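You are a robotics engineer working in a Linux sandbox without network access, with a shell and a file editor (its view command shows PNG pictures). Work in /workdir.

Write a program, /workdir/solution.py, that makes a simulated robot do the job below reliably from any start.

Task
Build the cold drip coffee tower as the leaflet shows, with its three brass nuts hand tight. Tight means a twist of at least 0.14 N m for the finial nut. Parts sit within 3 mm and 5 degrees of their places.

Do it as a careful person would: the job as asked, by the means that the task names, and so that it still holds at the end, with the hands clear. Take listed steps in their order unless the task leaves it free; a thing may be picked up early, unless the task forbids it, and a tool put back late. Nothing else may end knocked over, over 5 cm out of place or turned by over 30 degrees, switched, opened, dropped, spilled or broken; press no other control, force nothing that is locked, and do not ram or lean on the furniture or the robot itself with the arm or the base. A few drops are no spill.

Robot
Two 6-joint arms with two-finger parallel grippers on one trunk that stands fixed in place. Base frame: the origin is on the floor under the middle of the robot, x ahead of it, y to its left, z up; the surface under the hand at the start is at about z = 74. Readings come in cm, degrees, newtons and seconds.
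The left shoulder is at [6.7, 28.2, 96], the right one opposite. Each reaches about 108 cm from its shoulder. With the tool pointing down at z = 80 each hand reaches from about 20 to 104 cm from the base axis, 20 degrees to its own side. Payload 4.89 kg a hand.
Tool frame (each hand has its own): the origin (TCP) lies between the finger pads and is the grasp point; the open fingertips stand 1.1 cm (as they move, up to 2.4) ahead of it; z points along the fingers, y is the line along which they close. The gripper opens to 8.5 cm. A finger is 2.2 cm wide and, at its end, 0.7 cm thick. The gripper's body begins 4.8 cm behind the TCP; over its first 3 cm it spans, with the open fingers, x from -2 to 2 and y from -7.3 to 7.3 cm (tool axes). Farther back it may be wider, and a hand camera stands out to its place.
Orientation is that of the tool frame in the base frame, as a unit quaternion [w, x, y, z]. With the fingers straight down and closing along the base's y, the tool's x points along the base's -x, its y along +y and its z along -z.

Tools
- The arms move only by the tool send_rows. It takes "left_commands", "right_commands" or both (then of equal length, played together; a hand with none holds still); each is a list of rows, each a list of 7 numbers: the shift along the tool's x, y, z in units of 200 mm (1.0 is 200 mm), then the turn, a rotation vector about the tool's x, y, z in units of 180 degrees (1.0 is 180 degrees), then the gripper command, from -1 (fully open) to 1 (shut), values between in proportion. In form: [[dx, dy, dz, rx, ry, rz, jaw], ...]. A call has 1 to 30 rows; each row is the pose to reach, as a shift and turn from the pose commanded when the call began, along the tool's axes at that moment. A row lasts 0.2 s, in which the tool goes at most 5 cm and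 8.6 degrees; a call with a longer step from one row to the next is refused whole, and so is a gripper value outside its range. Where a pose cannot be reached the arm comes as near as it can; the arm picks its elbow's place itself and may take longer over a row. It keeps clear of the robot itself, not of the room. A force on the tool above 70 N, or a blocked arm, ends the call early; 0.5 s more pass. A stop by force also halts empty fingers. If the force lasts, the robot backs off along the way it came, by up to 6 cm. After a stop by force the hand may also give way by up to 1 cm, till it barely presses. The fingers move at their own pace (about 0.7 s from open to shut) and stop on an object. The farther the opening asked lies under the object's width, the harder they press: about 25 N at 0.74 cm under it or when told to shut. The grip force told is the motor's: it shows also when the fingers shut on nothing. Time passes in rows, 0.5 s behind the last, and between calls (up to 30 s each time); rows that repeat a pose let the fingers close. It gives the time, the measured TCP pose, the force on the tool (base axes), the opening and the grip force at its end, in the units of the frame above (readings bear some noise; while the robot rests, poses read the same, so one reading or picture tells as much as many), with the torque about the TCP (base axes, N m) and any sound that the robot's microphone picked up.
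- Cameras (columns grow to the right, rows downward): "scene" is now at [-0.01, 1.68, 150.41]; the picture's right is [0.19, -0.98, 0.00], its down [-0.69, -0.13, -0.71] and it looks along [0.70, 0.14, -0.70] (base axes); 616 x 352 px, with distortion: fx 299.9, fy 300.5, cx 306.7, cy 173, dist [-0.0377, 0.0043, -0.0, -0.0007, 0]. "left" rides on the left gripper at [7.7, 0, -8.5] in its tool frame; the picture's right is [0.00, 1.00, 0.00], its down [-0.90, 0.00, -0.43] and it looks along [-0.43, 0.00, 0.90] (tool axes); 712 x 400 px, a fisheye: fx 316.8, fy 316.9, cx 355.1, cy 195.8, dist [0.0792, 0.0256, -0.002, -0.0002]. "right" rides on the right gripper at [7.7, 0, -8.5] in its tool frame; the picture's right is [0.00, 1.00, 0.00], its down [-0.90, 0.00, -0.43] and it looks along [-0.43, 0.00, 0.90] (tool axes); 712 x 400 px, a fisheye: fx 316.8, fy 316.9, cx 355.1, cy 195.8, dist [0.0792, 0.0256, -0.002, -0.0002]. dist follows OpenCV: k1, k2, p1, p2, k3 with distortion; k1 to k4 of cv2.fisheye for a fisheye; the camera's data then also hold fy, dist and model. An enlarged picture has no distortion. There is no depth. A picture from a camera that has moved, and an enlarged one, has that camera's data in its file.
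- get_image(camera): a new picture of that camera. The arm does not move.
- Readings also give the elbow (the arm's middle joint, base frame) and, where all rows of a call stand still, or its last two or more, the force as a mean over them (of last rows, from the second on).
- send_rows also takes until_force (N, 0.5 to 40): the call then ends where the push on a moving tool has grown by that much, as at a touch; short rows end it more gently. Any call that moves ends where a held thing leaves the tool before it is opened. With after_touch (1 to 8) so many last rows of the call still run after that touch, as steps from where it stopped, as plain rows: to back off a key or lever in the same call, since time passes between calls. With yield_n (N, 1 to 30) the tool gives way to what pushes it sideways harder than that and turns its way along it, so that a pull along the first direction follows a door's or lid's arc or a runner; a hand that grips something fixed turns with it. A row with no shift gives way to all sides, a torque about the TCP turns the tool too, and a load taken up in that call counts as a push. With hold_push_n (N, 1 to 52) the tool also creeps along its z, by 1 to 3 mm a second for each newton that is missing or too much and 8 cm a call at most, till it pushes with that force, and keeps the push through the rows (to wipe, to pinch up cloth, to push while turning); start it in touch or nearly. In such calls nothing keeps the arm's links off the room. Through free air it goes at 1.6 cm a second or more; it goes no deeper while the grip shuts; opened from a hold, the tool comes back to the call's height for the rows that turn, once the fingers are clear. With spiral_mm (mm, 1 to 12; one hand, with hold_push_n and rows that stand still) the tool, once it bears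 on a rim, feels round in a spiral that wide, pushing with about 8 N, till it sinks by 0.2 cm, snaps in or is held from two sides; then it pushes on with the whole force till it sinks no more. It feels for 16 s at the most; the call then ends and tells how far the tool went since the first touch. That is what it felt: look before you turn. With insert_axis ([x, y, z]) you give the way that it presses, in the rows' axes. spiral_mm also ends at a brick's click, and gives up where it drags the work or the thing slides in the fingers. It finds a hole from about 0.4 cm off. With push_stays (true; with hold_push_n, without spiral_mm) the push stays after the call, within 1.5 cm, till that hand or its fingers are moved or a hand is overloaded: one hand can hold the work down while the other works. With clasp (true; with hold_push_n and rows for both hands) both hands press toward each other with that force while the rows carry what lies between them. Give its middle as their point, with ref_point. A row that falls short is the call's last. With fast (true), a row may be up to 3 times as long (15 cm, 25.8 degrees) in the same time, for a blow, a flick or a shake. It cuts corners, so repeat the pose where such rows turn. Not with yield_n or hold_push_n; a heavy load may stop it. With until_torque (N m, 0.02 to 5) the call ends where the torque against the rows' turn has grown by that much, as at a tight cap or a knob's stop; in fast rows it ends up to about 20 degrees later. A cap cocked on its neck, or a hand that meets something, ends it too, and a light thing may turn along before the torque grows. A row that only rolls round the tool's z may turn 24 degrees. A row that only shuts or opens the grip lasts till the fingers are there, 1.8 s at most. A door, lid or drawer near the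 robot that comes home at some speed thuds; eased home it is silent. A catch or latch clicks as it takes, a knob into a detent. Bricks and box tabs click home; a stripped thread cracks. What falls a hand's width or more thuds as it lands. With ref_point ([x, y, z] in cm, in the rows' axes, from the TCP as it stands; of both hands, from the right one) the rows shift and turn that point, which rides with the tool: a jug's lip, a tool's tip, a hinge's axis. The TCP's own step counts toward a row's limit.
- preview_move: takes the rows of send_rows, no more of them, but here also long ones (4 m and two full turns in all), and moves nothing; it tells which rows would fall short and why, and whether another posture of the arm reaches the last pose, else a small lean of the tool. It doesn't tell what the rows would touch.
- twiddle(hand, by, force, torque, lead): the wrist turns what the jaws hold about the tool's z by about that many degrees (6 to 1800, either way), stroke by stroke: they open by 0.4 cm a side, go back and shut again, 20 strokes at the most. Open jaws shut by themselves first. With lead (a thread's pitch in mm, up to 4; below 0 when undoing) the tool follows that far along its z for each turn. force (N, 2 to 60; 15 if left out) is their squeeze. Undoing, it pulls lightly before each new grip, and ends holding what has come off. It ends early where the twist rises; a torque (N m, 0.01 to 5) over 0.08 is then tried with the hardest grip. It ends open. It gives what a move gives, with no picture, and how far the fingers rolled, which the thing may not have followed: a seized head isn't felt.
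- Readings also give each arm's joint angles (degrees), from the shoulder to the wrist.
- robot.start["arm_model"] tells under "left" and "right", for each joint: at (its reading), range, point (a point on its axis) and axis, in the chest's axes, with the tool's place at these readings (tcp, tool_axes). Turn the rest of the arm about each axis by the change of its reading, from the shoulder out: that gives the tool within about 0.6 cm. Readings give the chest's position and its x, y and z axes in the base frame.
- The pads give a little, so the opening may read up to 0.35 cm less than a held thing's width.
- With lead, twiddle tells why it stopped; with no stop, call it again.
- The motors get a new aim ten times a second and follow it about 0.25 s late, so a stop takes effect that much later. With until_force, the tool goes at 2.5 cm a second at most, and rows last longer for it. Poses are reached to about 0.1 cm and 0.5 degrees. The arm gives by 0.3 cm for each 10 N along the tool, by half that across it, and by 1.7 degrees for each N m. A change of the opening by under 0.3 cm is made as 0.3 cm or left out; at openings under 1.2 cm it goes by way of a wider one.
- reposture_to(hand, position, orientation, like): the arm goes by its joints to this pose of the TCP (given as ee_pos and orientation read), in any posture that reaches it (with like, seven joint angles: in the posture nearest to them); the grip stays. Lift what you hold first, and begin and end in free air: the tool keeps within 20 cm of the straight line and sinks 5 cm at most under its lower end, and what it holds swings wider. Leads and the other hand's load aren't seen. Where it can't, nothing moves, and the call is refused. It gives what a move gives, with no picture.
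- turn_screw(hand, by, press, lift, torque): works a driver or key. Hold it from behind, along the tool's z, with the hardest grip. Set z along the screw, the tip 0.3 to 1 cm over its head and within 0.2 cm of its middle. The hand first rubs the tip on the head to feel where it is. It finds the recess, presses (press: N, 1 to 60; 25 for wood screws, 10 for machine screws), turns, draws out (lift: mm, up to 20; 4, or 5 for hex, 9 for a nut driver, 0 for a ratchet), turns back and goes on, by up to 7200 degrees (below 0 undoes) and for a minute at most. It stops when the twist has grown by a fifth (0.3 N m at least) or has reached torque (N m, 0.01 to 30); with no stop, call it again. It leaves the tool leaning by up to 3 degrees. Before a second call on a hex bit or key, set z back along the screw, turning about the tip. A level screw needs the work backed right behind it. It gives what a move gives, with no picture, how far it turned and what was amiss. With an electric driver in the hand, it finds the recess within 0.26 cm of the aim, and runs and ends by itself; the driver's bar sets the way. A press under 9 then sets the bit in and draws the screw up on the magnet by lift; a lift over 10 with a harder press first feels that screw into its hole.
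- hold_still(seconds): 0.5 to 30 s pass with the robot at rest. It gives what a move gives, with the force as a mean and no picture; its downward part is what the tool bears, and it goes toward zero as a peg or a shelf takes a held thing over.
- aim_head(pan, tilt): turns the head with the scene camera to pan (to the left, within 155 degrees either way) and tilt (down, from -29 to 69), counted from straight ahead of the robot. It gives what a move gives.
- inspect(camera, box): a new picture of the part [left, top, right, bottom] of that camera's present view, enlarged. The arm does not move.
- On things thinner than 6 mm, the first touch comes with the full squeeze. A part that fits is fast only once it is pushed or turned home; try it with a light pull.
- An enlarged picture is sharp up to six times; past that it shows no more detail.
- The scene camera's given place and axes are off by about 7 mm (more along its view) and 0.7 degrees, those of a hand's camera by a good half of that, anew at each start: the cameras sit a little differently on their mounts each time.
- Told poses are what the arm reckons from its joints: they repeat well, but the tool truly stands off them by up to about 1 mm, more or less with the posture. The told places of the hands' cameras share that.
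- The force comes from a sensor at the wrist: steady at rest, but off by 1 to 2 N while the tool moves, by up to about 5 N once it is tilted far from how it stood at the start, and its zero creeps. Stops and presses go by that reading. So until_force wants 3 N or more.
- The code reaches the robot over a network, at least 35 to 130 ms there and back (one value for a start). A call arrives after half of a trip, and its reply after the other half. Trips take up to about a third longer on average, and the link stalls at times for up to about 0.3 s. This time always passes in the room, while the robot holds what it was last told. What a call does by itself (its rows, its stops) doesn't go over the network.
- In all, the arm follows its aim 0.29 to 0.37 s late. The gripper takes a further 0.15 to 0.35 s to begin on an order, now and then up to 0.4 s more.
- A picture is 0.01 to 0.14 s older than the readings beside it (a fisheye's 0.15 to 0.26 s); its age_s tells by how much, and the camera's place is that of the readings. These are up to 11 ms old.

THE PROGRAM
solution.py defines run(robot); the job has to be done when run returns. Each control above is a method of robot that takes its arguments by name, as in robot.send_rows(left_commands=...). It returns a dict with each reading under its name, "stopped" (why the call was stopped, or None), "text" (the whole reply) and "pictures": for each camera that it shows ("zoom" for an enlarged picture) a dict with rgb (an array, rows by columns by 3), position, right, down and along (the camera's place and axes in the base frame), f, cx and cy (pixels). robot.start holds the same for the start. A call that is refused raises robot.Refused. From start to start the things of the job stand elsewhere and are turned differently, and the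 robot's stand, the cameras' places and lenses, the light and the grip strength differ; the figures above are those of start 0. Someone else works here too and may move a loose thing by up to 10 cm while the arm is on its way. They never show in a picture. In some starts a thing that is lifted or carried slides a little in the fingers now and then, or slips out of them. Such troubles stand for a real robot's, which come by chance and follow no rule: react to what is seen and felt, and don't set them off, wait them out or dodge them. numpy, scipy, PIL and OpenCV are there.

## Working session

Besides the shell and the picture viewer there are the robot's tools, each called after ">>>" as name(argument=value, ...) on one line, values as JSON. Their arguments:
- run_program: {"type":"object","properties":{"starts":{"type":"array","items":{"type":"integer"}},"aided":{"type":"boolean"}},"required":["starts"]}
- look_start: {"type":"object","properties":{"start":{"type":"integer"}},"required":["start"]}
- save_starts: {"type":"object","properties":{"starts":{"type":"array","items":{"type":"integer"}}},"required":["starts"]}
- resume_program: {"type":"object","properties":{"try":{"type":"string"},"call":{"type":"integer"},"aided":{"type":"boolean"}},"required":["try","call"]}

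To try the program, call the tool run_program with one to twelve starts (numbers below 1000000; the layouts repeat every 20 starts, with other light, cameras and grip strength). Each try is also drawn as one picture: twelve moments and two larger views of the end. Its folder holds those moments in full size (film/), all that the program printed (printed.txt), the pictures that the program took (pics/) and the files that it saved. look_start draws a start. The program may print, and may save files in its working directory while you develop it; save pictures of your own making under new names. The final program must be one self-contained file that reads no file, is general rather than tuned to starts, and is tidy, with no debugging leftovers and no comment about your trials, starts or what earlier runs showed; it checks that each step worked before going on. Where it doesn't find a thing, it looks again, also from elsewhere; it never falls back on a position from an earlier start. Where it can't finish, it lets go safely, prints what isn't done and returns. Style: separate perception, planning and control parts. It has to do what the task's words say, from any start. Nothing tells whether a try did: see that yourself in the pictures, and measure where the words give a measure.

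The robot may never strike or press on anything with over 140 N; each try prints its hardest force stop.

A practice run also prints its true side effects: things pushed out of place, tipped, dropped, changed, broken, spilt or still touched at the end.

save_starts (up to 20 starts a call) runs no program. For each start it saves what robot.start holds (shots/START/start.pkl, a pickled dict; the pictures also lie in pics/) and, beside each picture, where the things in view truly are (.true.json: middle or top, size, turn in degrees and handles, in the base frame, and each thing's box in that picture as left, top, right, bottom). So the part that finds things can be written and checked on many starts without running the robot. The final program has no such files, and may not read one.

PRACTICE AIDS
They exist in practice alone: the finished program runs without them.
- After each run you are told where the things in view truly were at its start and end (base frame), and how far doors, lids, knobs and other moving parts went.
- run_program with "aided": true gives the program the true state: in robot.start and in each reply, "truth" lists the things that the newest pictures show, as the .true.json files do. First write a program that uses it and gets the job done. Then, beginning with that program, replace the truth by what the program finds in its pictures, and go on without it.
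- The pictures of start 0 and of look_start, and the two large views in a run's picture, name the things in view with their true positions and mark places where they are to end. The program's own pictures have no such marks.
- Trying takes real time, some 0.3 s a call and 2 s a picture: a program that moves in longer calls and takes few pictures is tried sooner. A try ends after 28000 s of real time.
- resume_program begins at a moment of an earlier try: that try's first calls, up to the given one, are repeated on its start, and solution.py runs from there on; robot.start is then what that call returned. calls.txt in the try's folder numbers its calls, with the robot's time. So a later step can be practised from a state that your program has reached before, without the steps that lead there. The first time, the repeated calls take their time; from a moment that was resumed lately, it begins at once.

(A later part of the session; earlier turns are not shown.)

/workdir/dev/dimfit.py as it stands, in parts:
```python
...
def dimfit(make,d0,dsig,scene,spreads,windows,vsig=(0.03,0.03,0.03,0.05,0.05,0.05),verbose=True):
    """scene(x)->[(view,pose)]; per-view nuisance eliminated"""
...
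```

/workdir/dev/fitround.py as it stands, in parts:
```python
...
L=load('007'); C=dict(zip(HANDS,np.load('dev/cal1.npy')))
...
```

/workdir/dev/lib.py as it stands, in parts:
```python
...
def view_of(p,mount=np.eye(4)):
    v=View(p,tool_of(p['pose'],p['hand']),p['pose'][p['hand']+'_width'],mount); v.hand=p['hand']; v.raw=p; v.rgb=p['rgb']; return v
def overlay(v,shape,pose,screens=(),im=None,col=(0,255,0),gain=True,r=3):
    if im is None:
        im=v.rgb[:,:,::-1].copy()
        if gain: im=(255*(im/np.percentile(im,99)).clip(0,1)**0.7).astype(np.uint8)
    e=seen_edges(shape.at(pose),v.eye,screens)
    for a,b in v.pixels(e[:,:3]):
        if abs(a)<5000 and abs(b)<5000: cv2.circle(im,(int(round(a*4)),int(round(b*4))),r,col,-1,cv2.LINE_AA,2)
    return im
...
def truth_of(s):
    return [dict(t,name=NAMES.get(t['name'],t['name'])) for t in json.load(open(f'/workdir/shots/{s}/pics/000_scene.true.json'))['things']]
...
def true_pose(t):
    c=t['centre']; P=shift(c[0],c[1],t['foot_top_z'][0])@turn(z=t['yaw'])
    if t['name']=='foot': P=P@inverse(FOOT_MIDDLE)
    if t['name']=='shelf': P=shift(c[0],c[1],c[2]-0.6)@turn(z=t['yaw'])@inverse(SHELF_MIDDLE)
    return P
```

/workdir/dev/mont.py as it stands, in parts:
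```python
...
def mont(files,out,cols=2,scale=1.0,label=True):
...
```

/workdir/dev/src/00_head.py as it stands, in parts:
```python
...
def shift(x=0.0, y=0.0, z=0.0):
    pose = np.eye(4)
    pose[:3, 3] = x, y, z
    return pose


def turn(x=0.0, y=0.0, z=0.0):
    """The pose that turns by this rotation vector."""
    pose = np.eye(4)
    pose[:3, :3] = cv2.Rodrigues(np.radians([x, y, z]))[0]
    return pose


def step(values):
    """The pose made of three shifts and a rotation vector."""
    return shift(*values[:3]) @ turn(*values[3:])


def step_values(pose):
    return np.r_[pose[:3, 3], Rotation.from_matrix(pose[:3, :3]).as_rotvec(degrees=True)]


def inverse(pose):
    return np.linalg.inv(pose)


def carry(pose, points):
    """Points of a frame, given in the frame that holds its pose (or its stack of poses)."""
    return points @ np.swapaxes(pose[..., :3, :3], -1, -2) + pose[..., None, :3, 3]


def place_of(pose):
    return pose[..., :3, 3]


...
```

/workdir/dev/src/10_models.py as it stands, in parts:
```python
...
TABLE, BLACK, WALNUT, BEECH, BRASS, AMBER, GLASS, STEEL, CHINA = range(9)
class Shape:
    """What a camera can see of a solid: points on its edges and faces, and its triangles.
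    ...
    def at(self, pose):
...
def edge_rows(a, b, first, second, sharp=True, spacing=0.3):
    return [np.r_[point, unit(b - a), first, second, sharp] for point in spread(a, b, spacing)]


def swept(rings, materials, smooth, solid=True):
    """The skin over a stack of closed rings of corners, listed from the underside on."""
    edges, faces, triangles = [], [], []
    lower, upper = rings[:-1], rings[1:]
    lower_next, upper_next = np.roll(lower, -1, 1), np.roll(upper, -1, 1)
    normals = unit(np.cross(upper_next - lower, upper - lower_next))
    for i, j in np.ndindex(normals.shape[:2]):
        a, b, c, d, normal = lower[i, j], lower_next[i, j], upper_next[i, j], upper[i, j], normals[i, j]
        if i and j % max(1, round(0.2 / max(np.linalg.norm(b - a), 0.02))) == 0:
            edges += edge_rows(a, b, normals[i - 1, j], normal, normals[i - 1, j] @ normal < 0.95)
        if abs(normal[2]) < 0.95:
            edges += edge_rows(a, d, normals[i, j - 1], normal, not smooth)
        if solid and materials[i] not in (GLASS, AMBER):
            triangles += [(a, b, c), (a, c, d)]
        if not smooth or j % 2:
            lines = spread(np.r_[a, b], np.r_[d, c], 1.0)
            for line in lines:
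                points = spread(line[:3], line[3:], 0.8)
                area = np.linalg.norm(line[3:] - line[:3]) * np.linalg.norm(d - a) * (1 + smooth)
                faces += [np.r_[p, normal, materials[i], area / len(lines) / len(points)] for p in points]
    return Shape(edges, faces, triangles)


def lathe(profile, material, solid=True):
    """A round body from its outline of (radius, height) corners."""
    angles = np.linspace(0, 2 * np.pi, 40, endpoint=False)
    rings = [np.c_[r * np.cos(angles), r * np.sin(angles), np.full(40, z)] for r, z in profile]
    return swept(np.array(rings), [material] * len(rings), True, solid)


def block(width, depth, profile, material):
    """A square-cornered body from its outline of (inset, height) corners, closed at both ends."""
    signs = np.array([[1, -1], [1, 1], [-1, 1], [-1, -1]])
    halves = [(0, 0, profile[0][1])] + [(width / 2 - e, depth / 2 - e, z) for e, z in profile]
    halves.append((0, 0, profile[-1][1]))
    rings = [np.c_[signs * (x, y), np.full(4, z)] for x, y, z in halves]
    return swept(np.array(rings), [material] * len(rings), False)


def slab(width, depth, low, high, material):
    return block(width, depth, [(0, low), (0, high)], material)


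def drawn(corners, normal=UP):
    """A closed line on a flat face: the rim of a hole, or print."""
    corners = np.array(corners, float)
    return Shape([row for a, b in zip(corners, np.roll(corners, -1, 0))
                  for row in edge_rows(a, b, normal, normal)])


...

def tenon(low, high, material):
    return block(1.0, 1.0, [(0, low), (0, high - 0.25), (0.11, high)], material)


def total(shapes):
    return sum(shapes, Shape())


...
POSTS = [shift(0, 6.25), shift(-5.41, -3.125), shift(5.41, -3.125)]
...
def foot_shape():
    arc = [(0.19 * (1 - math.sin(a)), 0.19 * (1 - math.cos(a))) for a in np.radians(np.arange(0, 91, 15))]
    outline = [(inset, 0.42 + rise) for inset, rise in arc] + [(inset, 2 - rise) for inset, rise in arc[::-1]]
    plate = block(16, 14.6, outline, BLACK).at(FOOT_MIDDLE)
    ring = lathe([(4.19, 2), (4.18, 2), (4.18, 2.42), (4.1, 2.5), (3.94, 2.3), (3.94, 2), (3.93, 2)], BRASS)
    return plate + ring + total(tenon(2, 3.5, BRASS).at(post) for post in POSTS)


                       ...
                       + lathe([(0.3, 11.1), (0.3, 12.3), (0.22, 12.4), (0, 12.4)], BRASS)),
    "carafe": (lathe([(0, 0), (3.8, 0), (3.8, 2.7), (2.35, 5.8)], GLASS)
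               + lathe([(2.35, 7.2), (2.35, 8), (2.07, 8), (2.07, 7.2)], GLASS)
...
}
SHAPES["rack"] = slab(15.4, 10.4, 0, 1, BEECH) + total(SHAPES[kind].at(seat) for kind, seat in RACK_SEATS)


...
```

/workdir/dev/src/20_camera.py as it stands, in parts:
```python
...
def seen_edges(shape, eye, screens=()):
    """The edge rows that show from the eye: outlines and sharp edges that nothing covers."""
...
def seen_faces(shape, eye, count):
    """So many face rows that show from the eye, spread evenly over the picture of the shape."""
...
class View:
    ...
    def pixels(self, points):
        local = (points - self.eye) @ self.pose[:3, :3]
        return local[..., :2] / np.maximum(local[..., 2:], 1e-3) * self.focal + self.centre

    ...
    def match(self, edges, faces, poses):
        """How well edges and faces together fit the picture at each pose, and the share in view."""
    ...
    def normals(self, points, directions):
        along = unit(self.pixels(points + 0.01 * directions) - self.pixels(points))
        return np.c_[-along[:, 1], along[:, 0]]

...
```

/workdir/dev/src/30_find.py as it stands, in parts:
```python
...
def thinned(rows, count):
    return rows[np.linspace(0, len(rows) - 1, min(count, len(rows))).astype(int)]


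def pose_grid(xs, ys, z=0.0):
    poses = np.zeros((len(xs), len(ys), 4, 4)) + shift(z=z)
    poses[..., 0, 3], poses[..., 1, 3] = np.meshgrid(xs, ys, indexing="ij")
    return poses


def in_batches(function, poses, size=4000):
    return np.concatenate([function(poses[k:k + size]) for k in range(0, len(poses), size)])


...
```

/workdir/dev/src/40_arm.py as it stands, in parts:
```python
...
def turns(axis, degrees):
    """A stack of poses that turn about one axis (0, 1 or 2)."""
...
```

View /tmp/a.png

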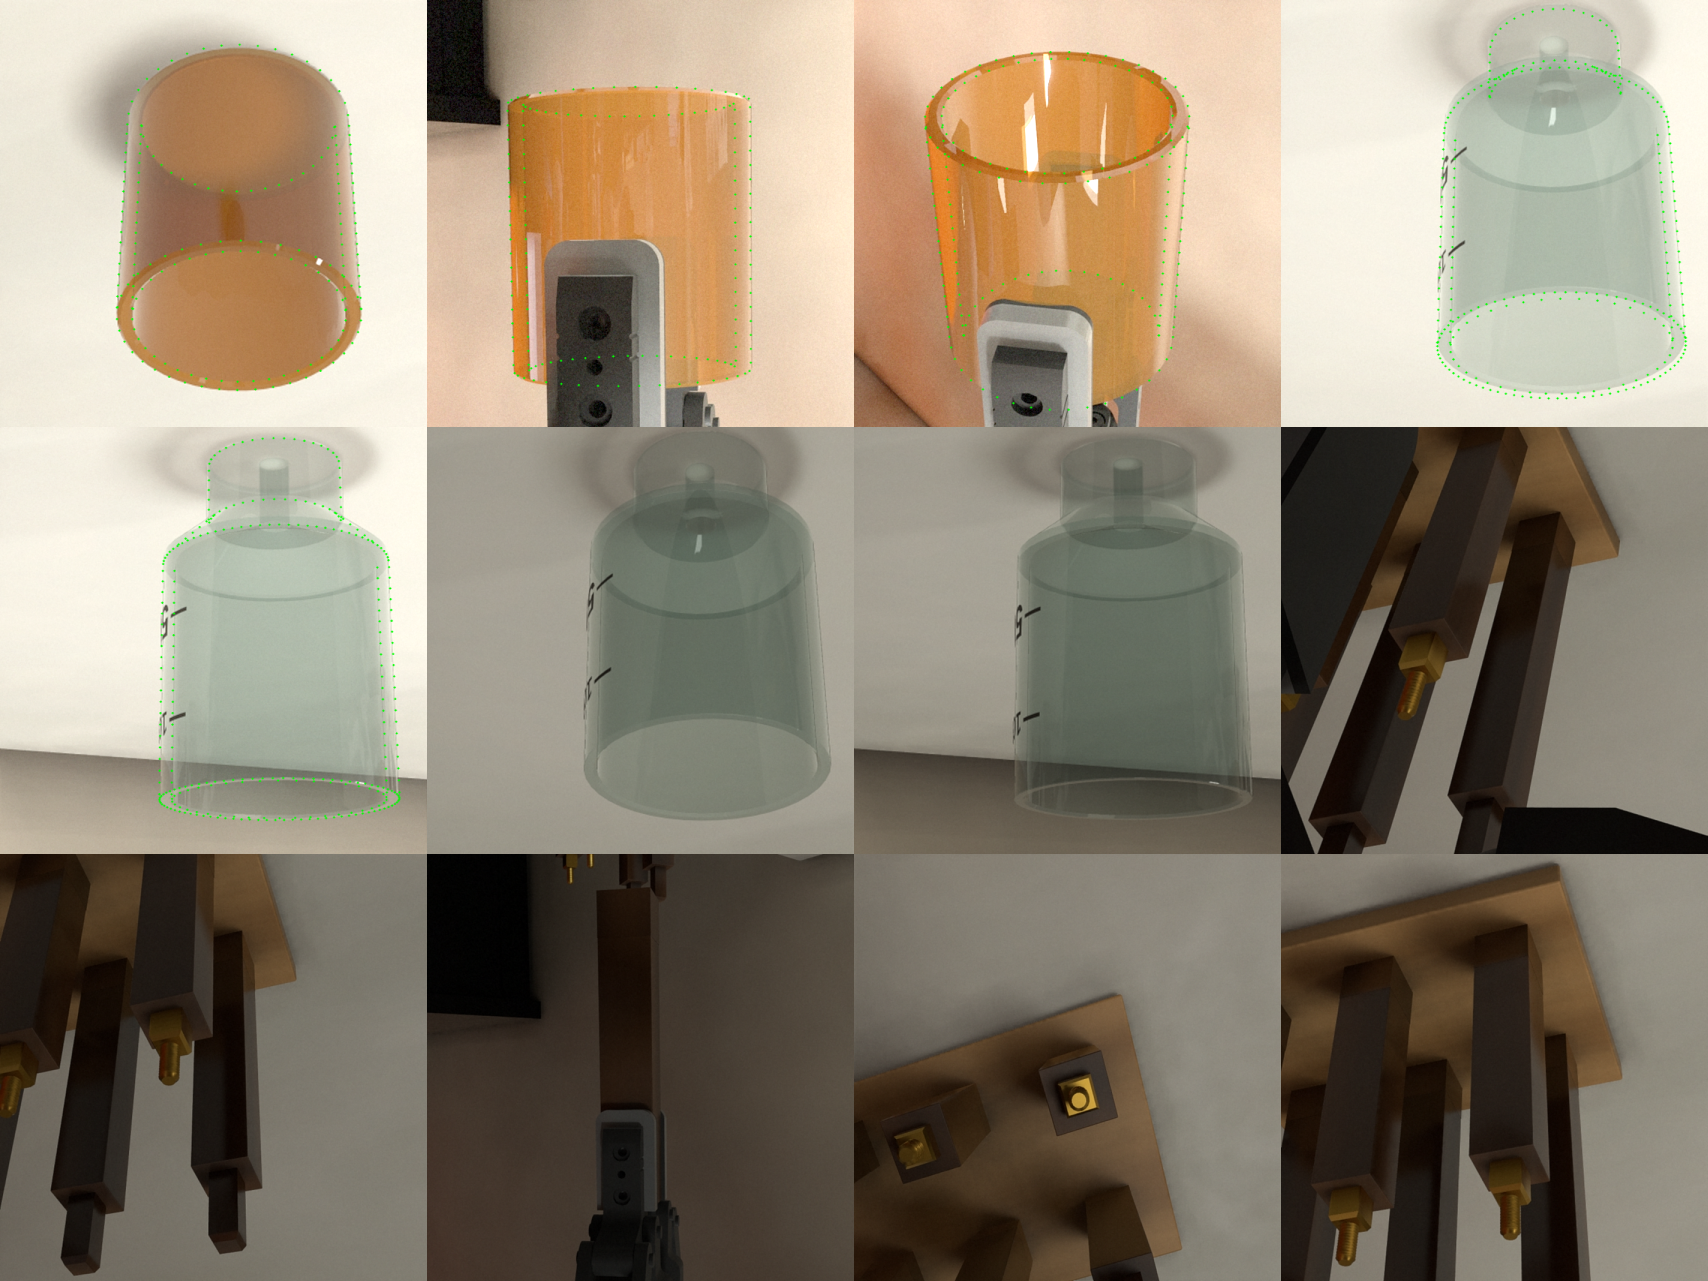

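```bash
cd /workdir; python - <<'E'
s=open('dev/src/10_models.py').read()
a=s.index('    "carafe": ('); b=s.index('}\nSHAPES["rack"]')
s=s[:a]+'''    "carafe": (lathe([(0, 0), (3.8, 0.05), (3.8, 3), (2.38, 5.95)], GLASS)
               + lathe([(2.38, 7.3), (2.38, 7.95), (2.05, 7.95), (2.05, 7.3)], GLASS)
               + lathe([(2.38, 5.95), (2.6, 5.95), (2.6, 7.3), (2.38, 7.3), (2.38, 5.95)], BEECH)),
    "funnel": lathe([(0, 0), (1.85, 0), (1.97, 0.12), (1.97, 0.9), (2.7, 0.9), (2.7, 2), (2.4, 2),
                     (0.5, 0.9), (0.5, 0)], CHINA),
    "filter holder": lathe([(0, 0), (1.82, 0), (1.97, 0.15), (1.97, 1.5), (3, 1.55), (3, 3.08), (2.77, 3.1),
                            (2.65, 2.98), (2.65, 1.9), (0.4, 1.9), (0.3, 1.4)], BLACK) + circle(3.01, 1.9, 0),
    "filter disc": lathe([(0, 0), (2.47, 0), (2.57, 0.1), (2.57, 0.3), (2.47, 0.4), (0.6, 0.4), (0.6, 2.1),
                          (0.5, 2.2), (0, 2.2)], STEEL) + circle(2.2, 0.4),
    "barrel": lathe([(2.3, 0), (2.6, 0), (2.6, 5.78), (2.3, 5.78), (2.3, 0), (2.6, 0)], AMBER),
    "spreader": lathe([(0, 0), (2.1, 0), (2.2, 0.1), (2.2, 0.7), (2.7, 0.75), (2.7, 1.68), (2.48, 1.7),
                       (2.4, 1.62), (2.4, 1), (0.5, 1), (0.4, 0.6)], STEEL) + circle(2.71, 1, 0),
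    "nut": lathe([(0, 0), (1.1, 0.03), (1.1, 1.4), (1.06, 1.8), (0.72, 2.4), (0, 2.6)], BRASS) + circle(1.11, 1.4, 0),
    "valve": lathe([(0, 0), (1.82, 0), (1.97, 0.15), (1.97, 1.4), (2.5, 1.45), (2.5, 1.78), (2.25, 1.8),
                    (2.25, 3.38), (2, 3.4), (1.89, 3.3), (1.89, 1.8), (0.3, 1.8), (0.2, 1.4)], BRASS),
    "water glass": lathe([(0, 0), (1.78, 0), (1.78, 1.8), (2.95, 2.95), (2.95, 9), (2.64, 9), (2.64, 2.95)], GLASS),
    "lid": (lathe([(0, 0), (2.4, 0), (2.52, 0.12), (2.52, 0.8), (2.85, 0.8), (2.95, 0.9), (2.95, 1.3),
                   (2.85, 1.4), (0, 1.4)], WALNUT) + lathe([(0.8, 1.4), (0.8, 2.6), (0.6, 2.8), (0, 2.8)], BRASS)),
'''+s[b:]
s=s.replace('''        if i and j % max(1, round(0.2 / max(np.linalg.norm(b - a), 0.02))) == 0:
            edges += edge_rows(a, b, normals[i - 1, j], normal, normals[i - 1, j] @ normal < 0.95)
        if abs(normal[2]) < 0.95:
            edges += edge_rows(a, d, normals[i, j - 1], normal, not smooth)
        if solid and materials[i] not in (GLASS, AMBER):
''','''        if i and j % max(1, round(0.2 / max(np.linalg.norm(b - a), 0.02))) == 0:
            before = -normal if see_through else normals[i - 1, j]
            edges += edge_rows(a, b, before, normal, before @ normal < 0.95)
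        if abs(normal[2]) < 0.95:
            edges += edge_rows(a, d, normals[i, j - 1], normal, not smooth)
        if not see_through:
''')
s=s.replace('def swept(rings, materials, smooth, solid=True):','def swept(rings, material, smooth):').replace('''    edges, faces, triangles = [], [], []
''','''    edges, faces, triangles, see_through = [], [], [], material in (GLASS, AMBER)
''').replace('materials[i], area','material, area').replace('def lathe(profile, material, solid=True):','def lathe(profile, material):').replace('''    angles = np.linspace(0, 2 * np.pi, 40, endpoint=False)
    rings = [np.c_[r * np.cos(angles), r * np.sin(angles), np.full(40, z)] for r, z in profile]
    return swept(np.array(rings), [material] * len(rings), True, solid)''','''    return swept(np.array([ring(radius, z) for radius, z in profile]), material, True)''').replace('swept(np.array(rings), [material] * len(rings), False)','swept(np.array(rings), material, False)')
s=s.replace('''def lathe(''','''def ring(radius, z, count=40):
    angles = np.linspace(0, 2 * np.pi, count, endpoint=False)
    return np.c_[radius * np.cos(angles), radius * np.sin(angles), np.full(count, z)]


def lathe(''',1)
a=s.index('def drawn('); b=s.index('def tenon(')
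s=s[:a]+'''def drawn(corners, normals):
    """A closed line on a surface: the rim of a hole, a groove, or print."""
    return Shape([row for a, b, normal in zip(corners, np.roll(corners, -1, 0), normals)
                  for row in edge_rows(a, b, normal, normal)])


def circle(radius, z, on_top=True):
    return drawn(ring(radius, z), [UP] * 40 if on_top else ring(1, 0))


def rectangle(x0, y0, x1, y1, z=0.0):
    return drawn(np.array([(x0, y0, z), (x1, y0, z), (x1, y1, z), (x0, y1, z)]), [UP] * 4)


'''+s[b:]
s=s.replace('''    angles = np.linspace(0, 2 * np.pi, 40, endpoint=False)
    bore = drawn(np.c_[2.07 * np.cos(angles), 2.07 * np.sin(angles), np.full(40, 1.2)])
    return shape + bore + total''','''    return shape + circle(2.07, 1.2) + total''')
s=s.replace('''    ring = lathe([(4.19, 2)''','''    rim = lathe([(4.19, 2)''').replace('return plate + ring + total','return plate + rim + total')
s=s.replace(', 1.9, 0),',', 1.9, False),').replace('circle(2.71, 1, 0)','circle(2.71, 1, False)').replace('circle(1.11, 1.4, 0)','circle(1.11, 1.4, False)')
open('dev/src/10_models.py','w').write(s)
E
cat > /tmp/f.py <<'E'
exec(open('/workdir/dev/fitround.py').read())
tr=truth_of(1); cols=[t for t in tr if 'column' in t['name']]
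for t in cols: print(t['name'],t['centre'],t['yaw'])
P0=shift(*np.mean([t['centre'] for t in cols],0)[:2],74)@turn(z=cols[0]['yaw'])
ims=[]
vs=[view_of(L[i],C[L[i]['hand']]) for i in (45,46,50,51)]
for v in vs: v.smooth=cv2.GaussianBlur((255*(v.rgb/255.)**0.55).astype(np.float32),(0,0),1.5)
def rack(d):
    W,D,oy,sx,sy,w,h1,h2,t1,t2,st,rs=d
    lc=slab(w,w,0,h1,WALNUT)+tenon(h1,t1,WALNUT); sc=slab(w,w,0,h2,WALNUT)+tenon(h2,t2,BRASS)+lathe([(rs,t2),(rs,st-0.1),(rs-0.08,st),(0,st)],BRASS)
    return slab(W,D,0,1,BEECH).at(shift(y=oy))+total((lc if y>0 else sc).at(shift(x*sx,y*sy,1)) for x in(-1,0,1) for y in (-1,1))
scene=lambda x:[(v,P0@step([x[0],x[1],x[2],0,0,x[3]])) for v in vs]
x,d,N,sd=dimfit(rack,[15.4,10.4,0,5.2,3,2,12,10,14.5,11.1,12.4,0.3],np.array([0.5,0.5,0.2,.05,.05,.02,.05,.05,.05,.1,.05,.03]),scene,[0.2,0.2,0.05,0.5],(0.4,0.3,0.2,0.15,0.1,0.07,0.05),vsig=(0.05,)*6)
print(x); sh=rack(d)
ims+=[overlay(v,sh,v.tool@step(n)@inverse(v.tool)@P,r=5) for (v,P),n in zip(scene(x),N)]
vs=[view_of(L[i],C[L[i]['hand']]) for i in (57,58,59)]
P1=min((true_pose(t) for t in tr if t['name']=='shelf'),key=lambda P:np.linalg.norm(vs[0].pixels(place_of(P))-356))
def shelf(d):
    W,D,oy,rb,h,R,th=d
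    return slab(W,D,0,th,WALNUT).at(shift(y=oy))+circle(rb,th)+total(rectangle(-h,-h,h,h,th).at(shift(*place_of(p)*R/6.25)) for p in POSTS)
scene=lambda x:[(v,P1@step([x[0],x[1],x[2],0,0,x[3]])) for v in vs]
x,d,N,sd=dimfit(shelf,[14.4,13,1.5,2.07,.59,6.25,1.2],0.05,scene,[0.2,0.2,0.05,0.5],(0.3,0.2,0.15,0.1,0.07,0.05),vsig=(0.05,)*6)
print(x); sh=shelf(d)
ims+=[overlay(v,sh,v.tool@step(n)@inverse(v.tool)@P,r=4) for (v,P),n in zip(scene(x),N)][:2]
mont(ims,'/tmp/a.png',3,0.85)
E
time python /tmp/f.py
```

```text
long column [88.1, -27.9, 82.2] -74.0
studded column [82.4, -29.6, 81.2] -74.0
long column [89.6, -32.9, 82.2] -74.0
studded column [83.8, -34.6, 81.2] -74.0
long column [91.1, -37.9, 82.2] -74.0
studded column [85.3, -39.6, 81.2] -74.0
share 0.83 med 0.25 dims [15.609 10.984 -0.022  5.208  3.012  1.99  11.824 10.023 14.542 11.221 12.408  0.292] +- [0.02  0.017 0.008 0.006 0.005 0.003 0.015 0.014 0.019 0.016 0.018 0.004]
[-0.108  0.086 -0.018  0.485]
share 0.13 med 0.76 dims [14.4   13.007  1.491  2.052  0.596  6.265  1.196] +- [0.036 0.04  0.035 0.029 0.022 0.029 0.036]
[ 0.037  0.078 -0.012  0.158]
real	0m6.837s
user	0m7.892s
sys	0m0.175s
```

View /tmp/a.png

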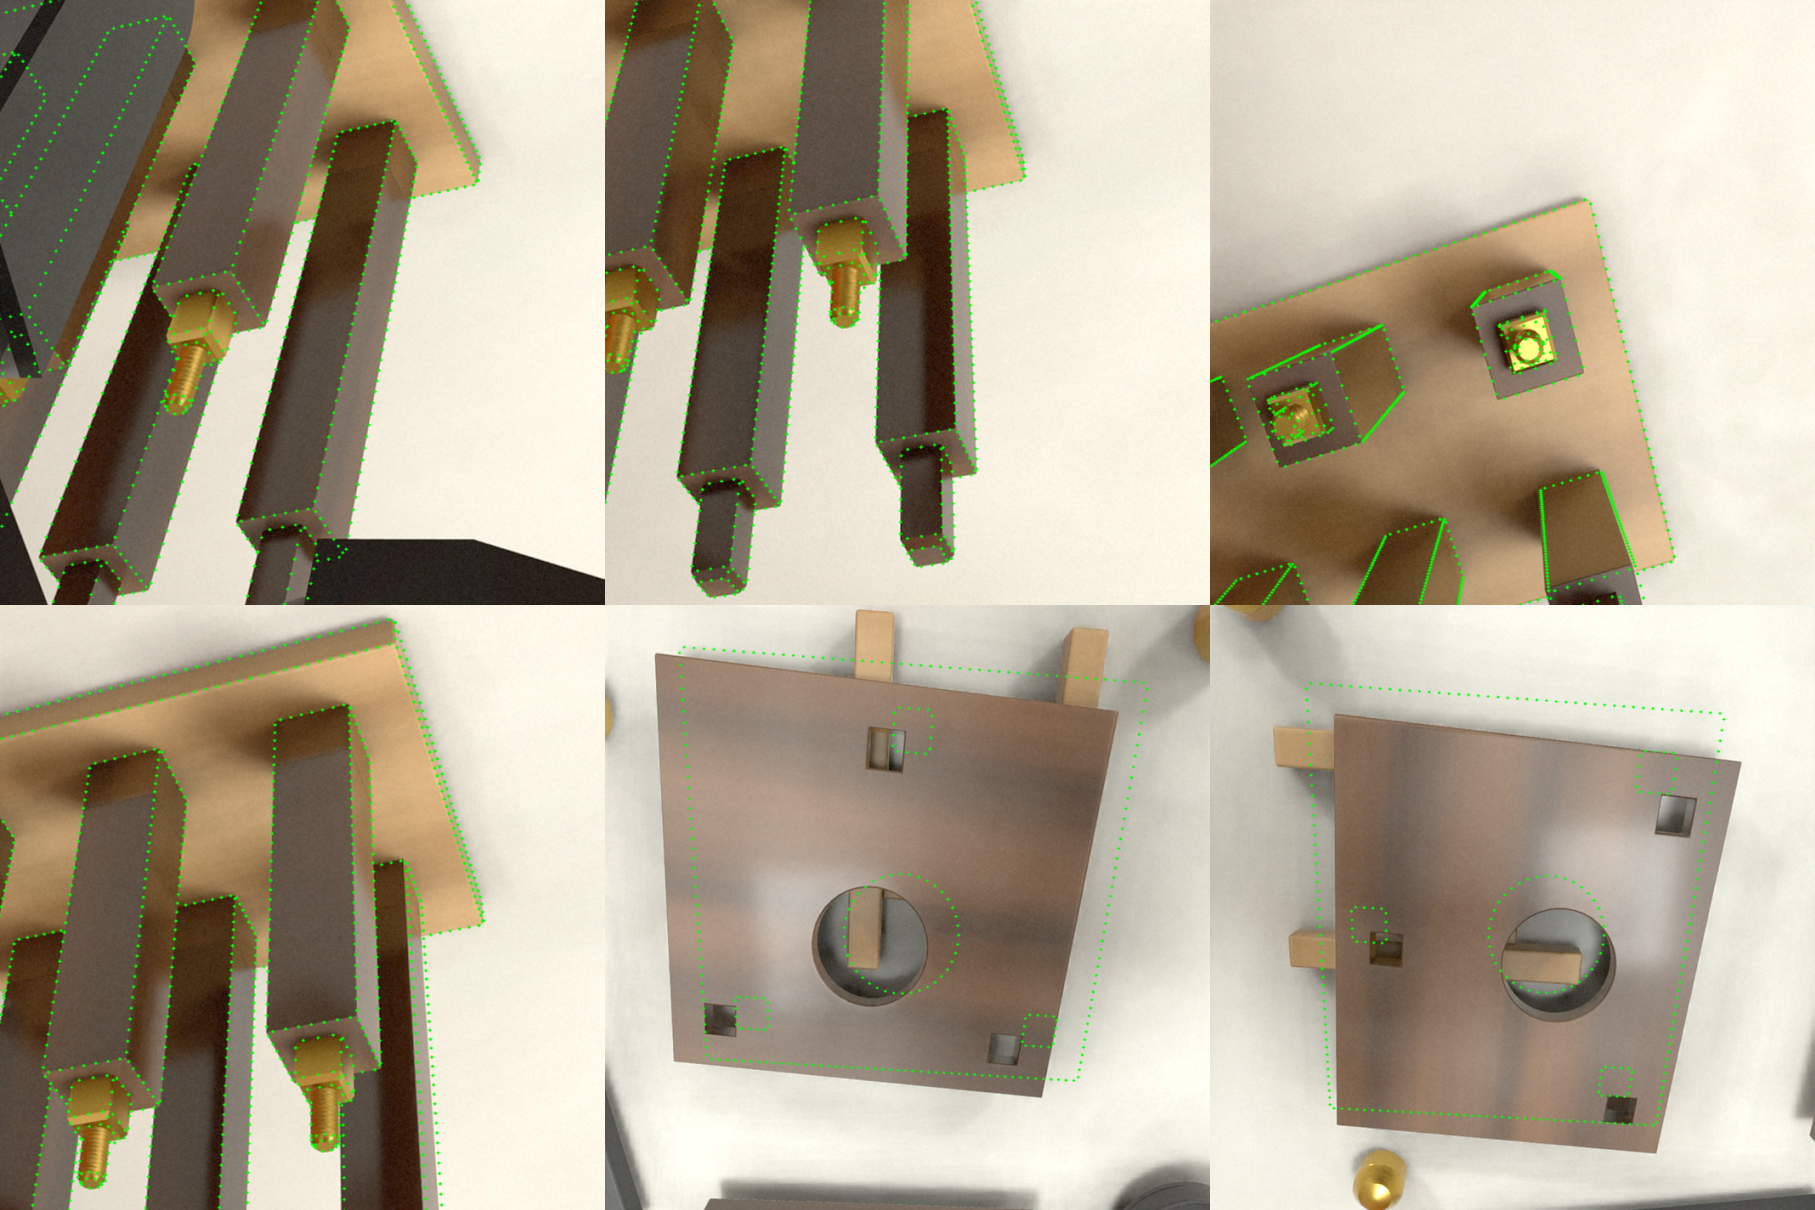

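```bash
cd /workdir; cat > /tmp/f.py <<'E'
exec(open('/workdir/dev/fitround.py').read())
tr=truth_of(1); ims=[]
vs=[view_of(L[i],C[L[i]['hand']]) for i in (57,58,59)]
P1=min((true_pose(t) for t in tr if t['name']=='shelf'),key=lambda P:np.linalg.norm(vs[0].pixels(place_of(P))-356))
print([t for t in tr if t['name']=='shelf'])
o=np.arange(-1.6,1.6,0.04); G=P1@(pose_grid(o,o)[:,:,None]@turns(2,np.arange(-2,2.1,0.5))).reshape(-1,4,4); sc=0; sh=SHAPES['shelf']
for v in vs:
    eye=carry(inverse(P1),v.eye[None])[0]; e,f=thinned(seen_edges(sh,eye),100),seen_faces(sh,eye,20)
    sc=sc+in_batches(lambda P:v.match(e,f,P)[0],G)
print(step_values(inverse(P1)@G[sc.argmax()])); P1=G[sc.argmax()]
def shelf(d):
    W,D,oy,rb,h,R,th=d
    return slab(W,D,0,th,WALNUT).at(shift(y=oy))+circle(rb,th)+total(rectangle(-h,-h,h,h,th).at(shift(*place_of(p)*R/6.25)) for p in POSTS)
scene=lambda x:[(v,P1@step(x)) for v in vs]
x,d,N,sd=dimfit(shelf,[14.4,13,1.5,2.07,.59,6.25,1.2],0.05,scene,[0.2,0.2,0.05,0.5,0.5,0.5],(0.2,0.15,0.1,0.07,0.05),vsig=(0.05,)*6)
print(x); sh=shelf(d)
ims+=[overlay(v,sh,v.tool@step(n)@inverse(v.tool)@P,r=4) for (v,P),n in zip(scene(x),N)]
mont(ims,'/tmp/a.png',3,0.85)
E
time python /tmp/f.py; grep -i shelf runs/007*/printed.txt | head
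```

```text
[{'name': 'shelf', 'centre': [73.8, 28.0, 76.0], 'size': [14.4, 13.0, 1.2], 'yaw': 86.0, 'tilt': 0, 'foot_top_z': [75.4, 76.6], 'box': [215, 164, 259, 191]}, {'name': 'shelf', 'centre': [93.2, 26.2, 76.0], 'size': [14.4, 13.0, 1.2], 'yaw': -93.0, 'tilt': 0, 'foot_top_z': [75.4, 76.6], 'box': [233, 137, 269, 158]}]
[-1.04 -0.48  0.    0.    0.   -2.  ]
share 0.97 med 0.12 dims [14.397 12.999  1.547  2.063  0.586  6.243  1.184] +- [0.022 0.021 0.007 0.007 0.006 0.012 0.015]
[-0.006 -0.021  0.019  0.017 -0.02  -0.202]
real	0m3.507s
user	0m4.745s
sys	0m0.229s
```

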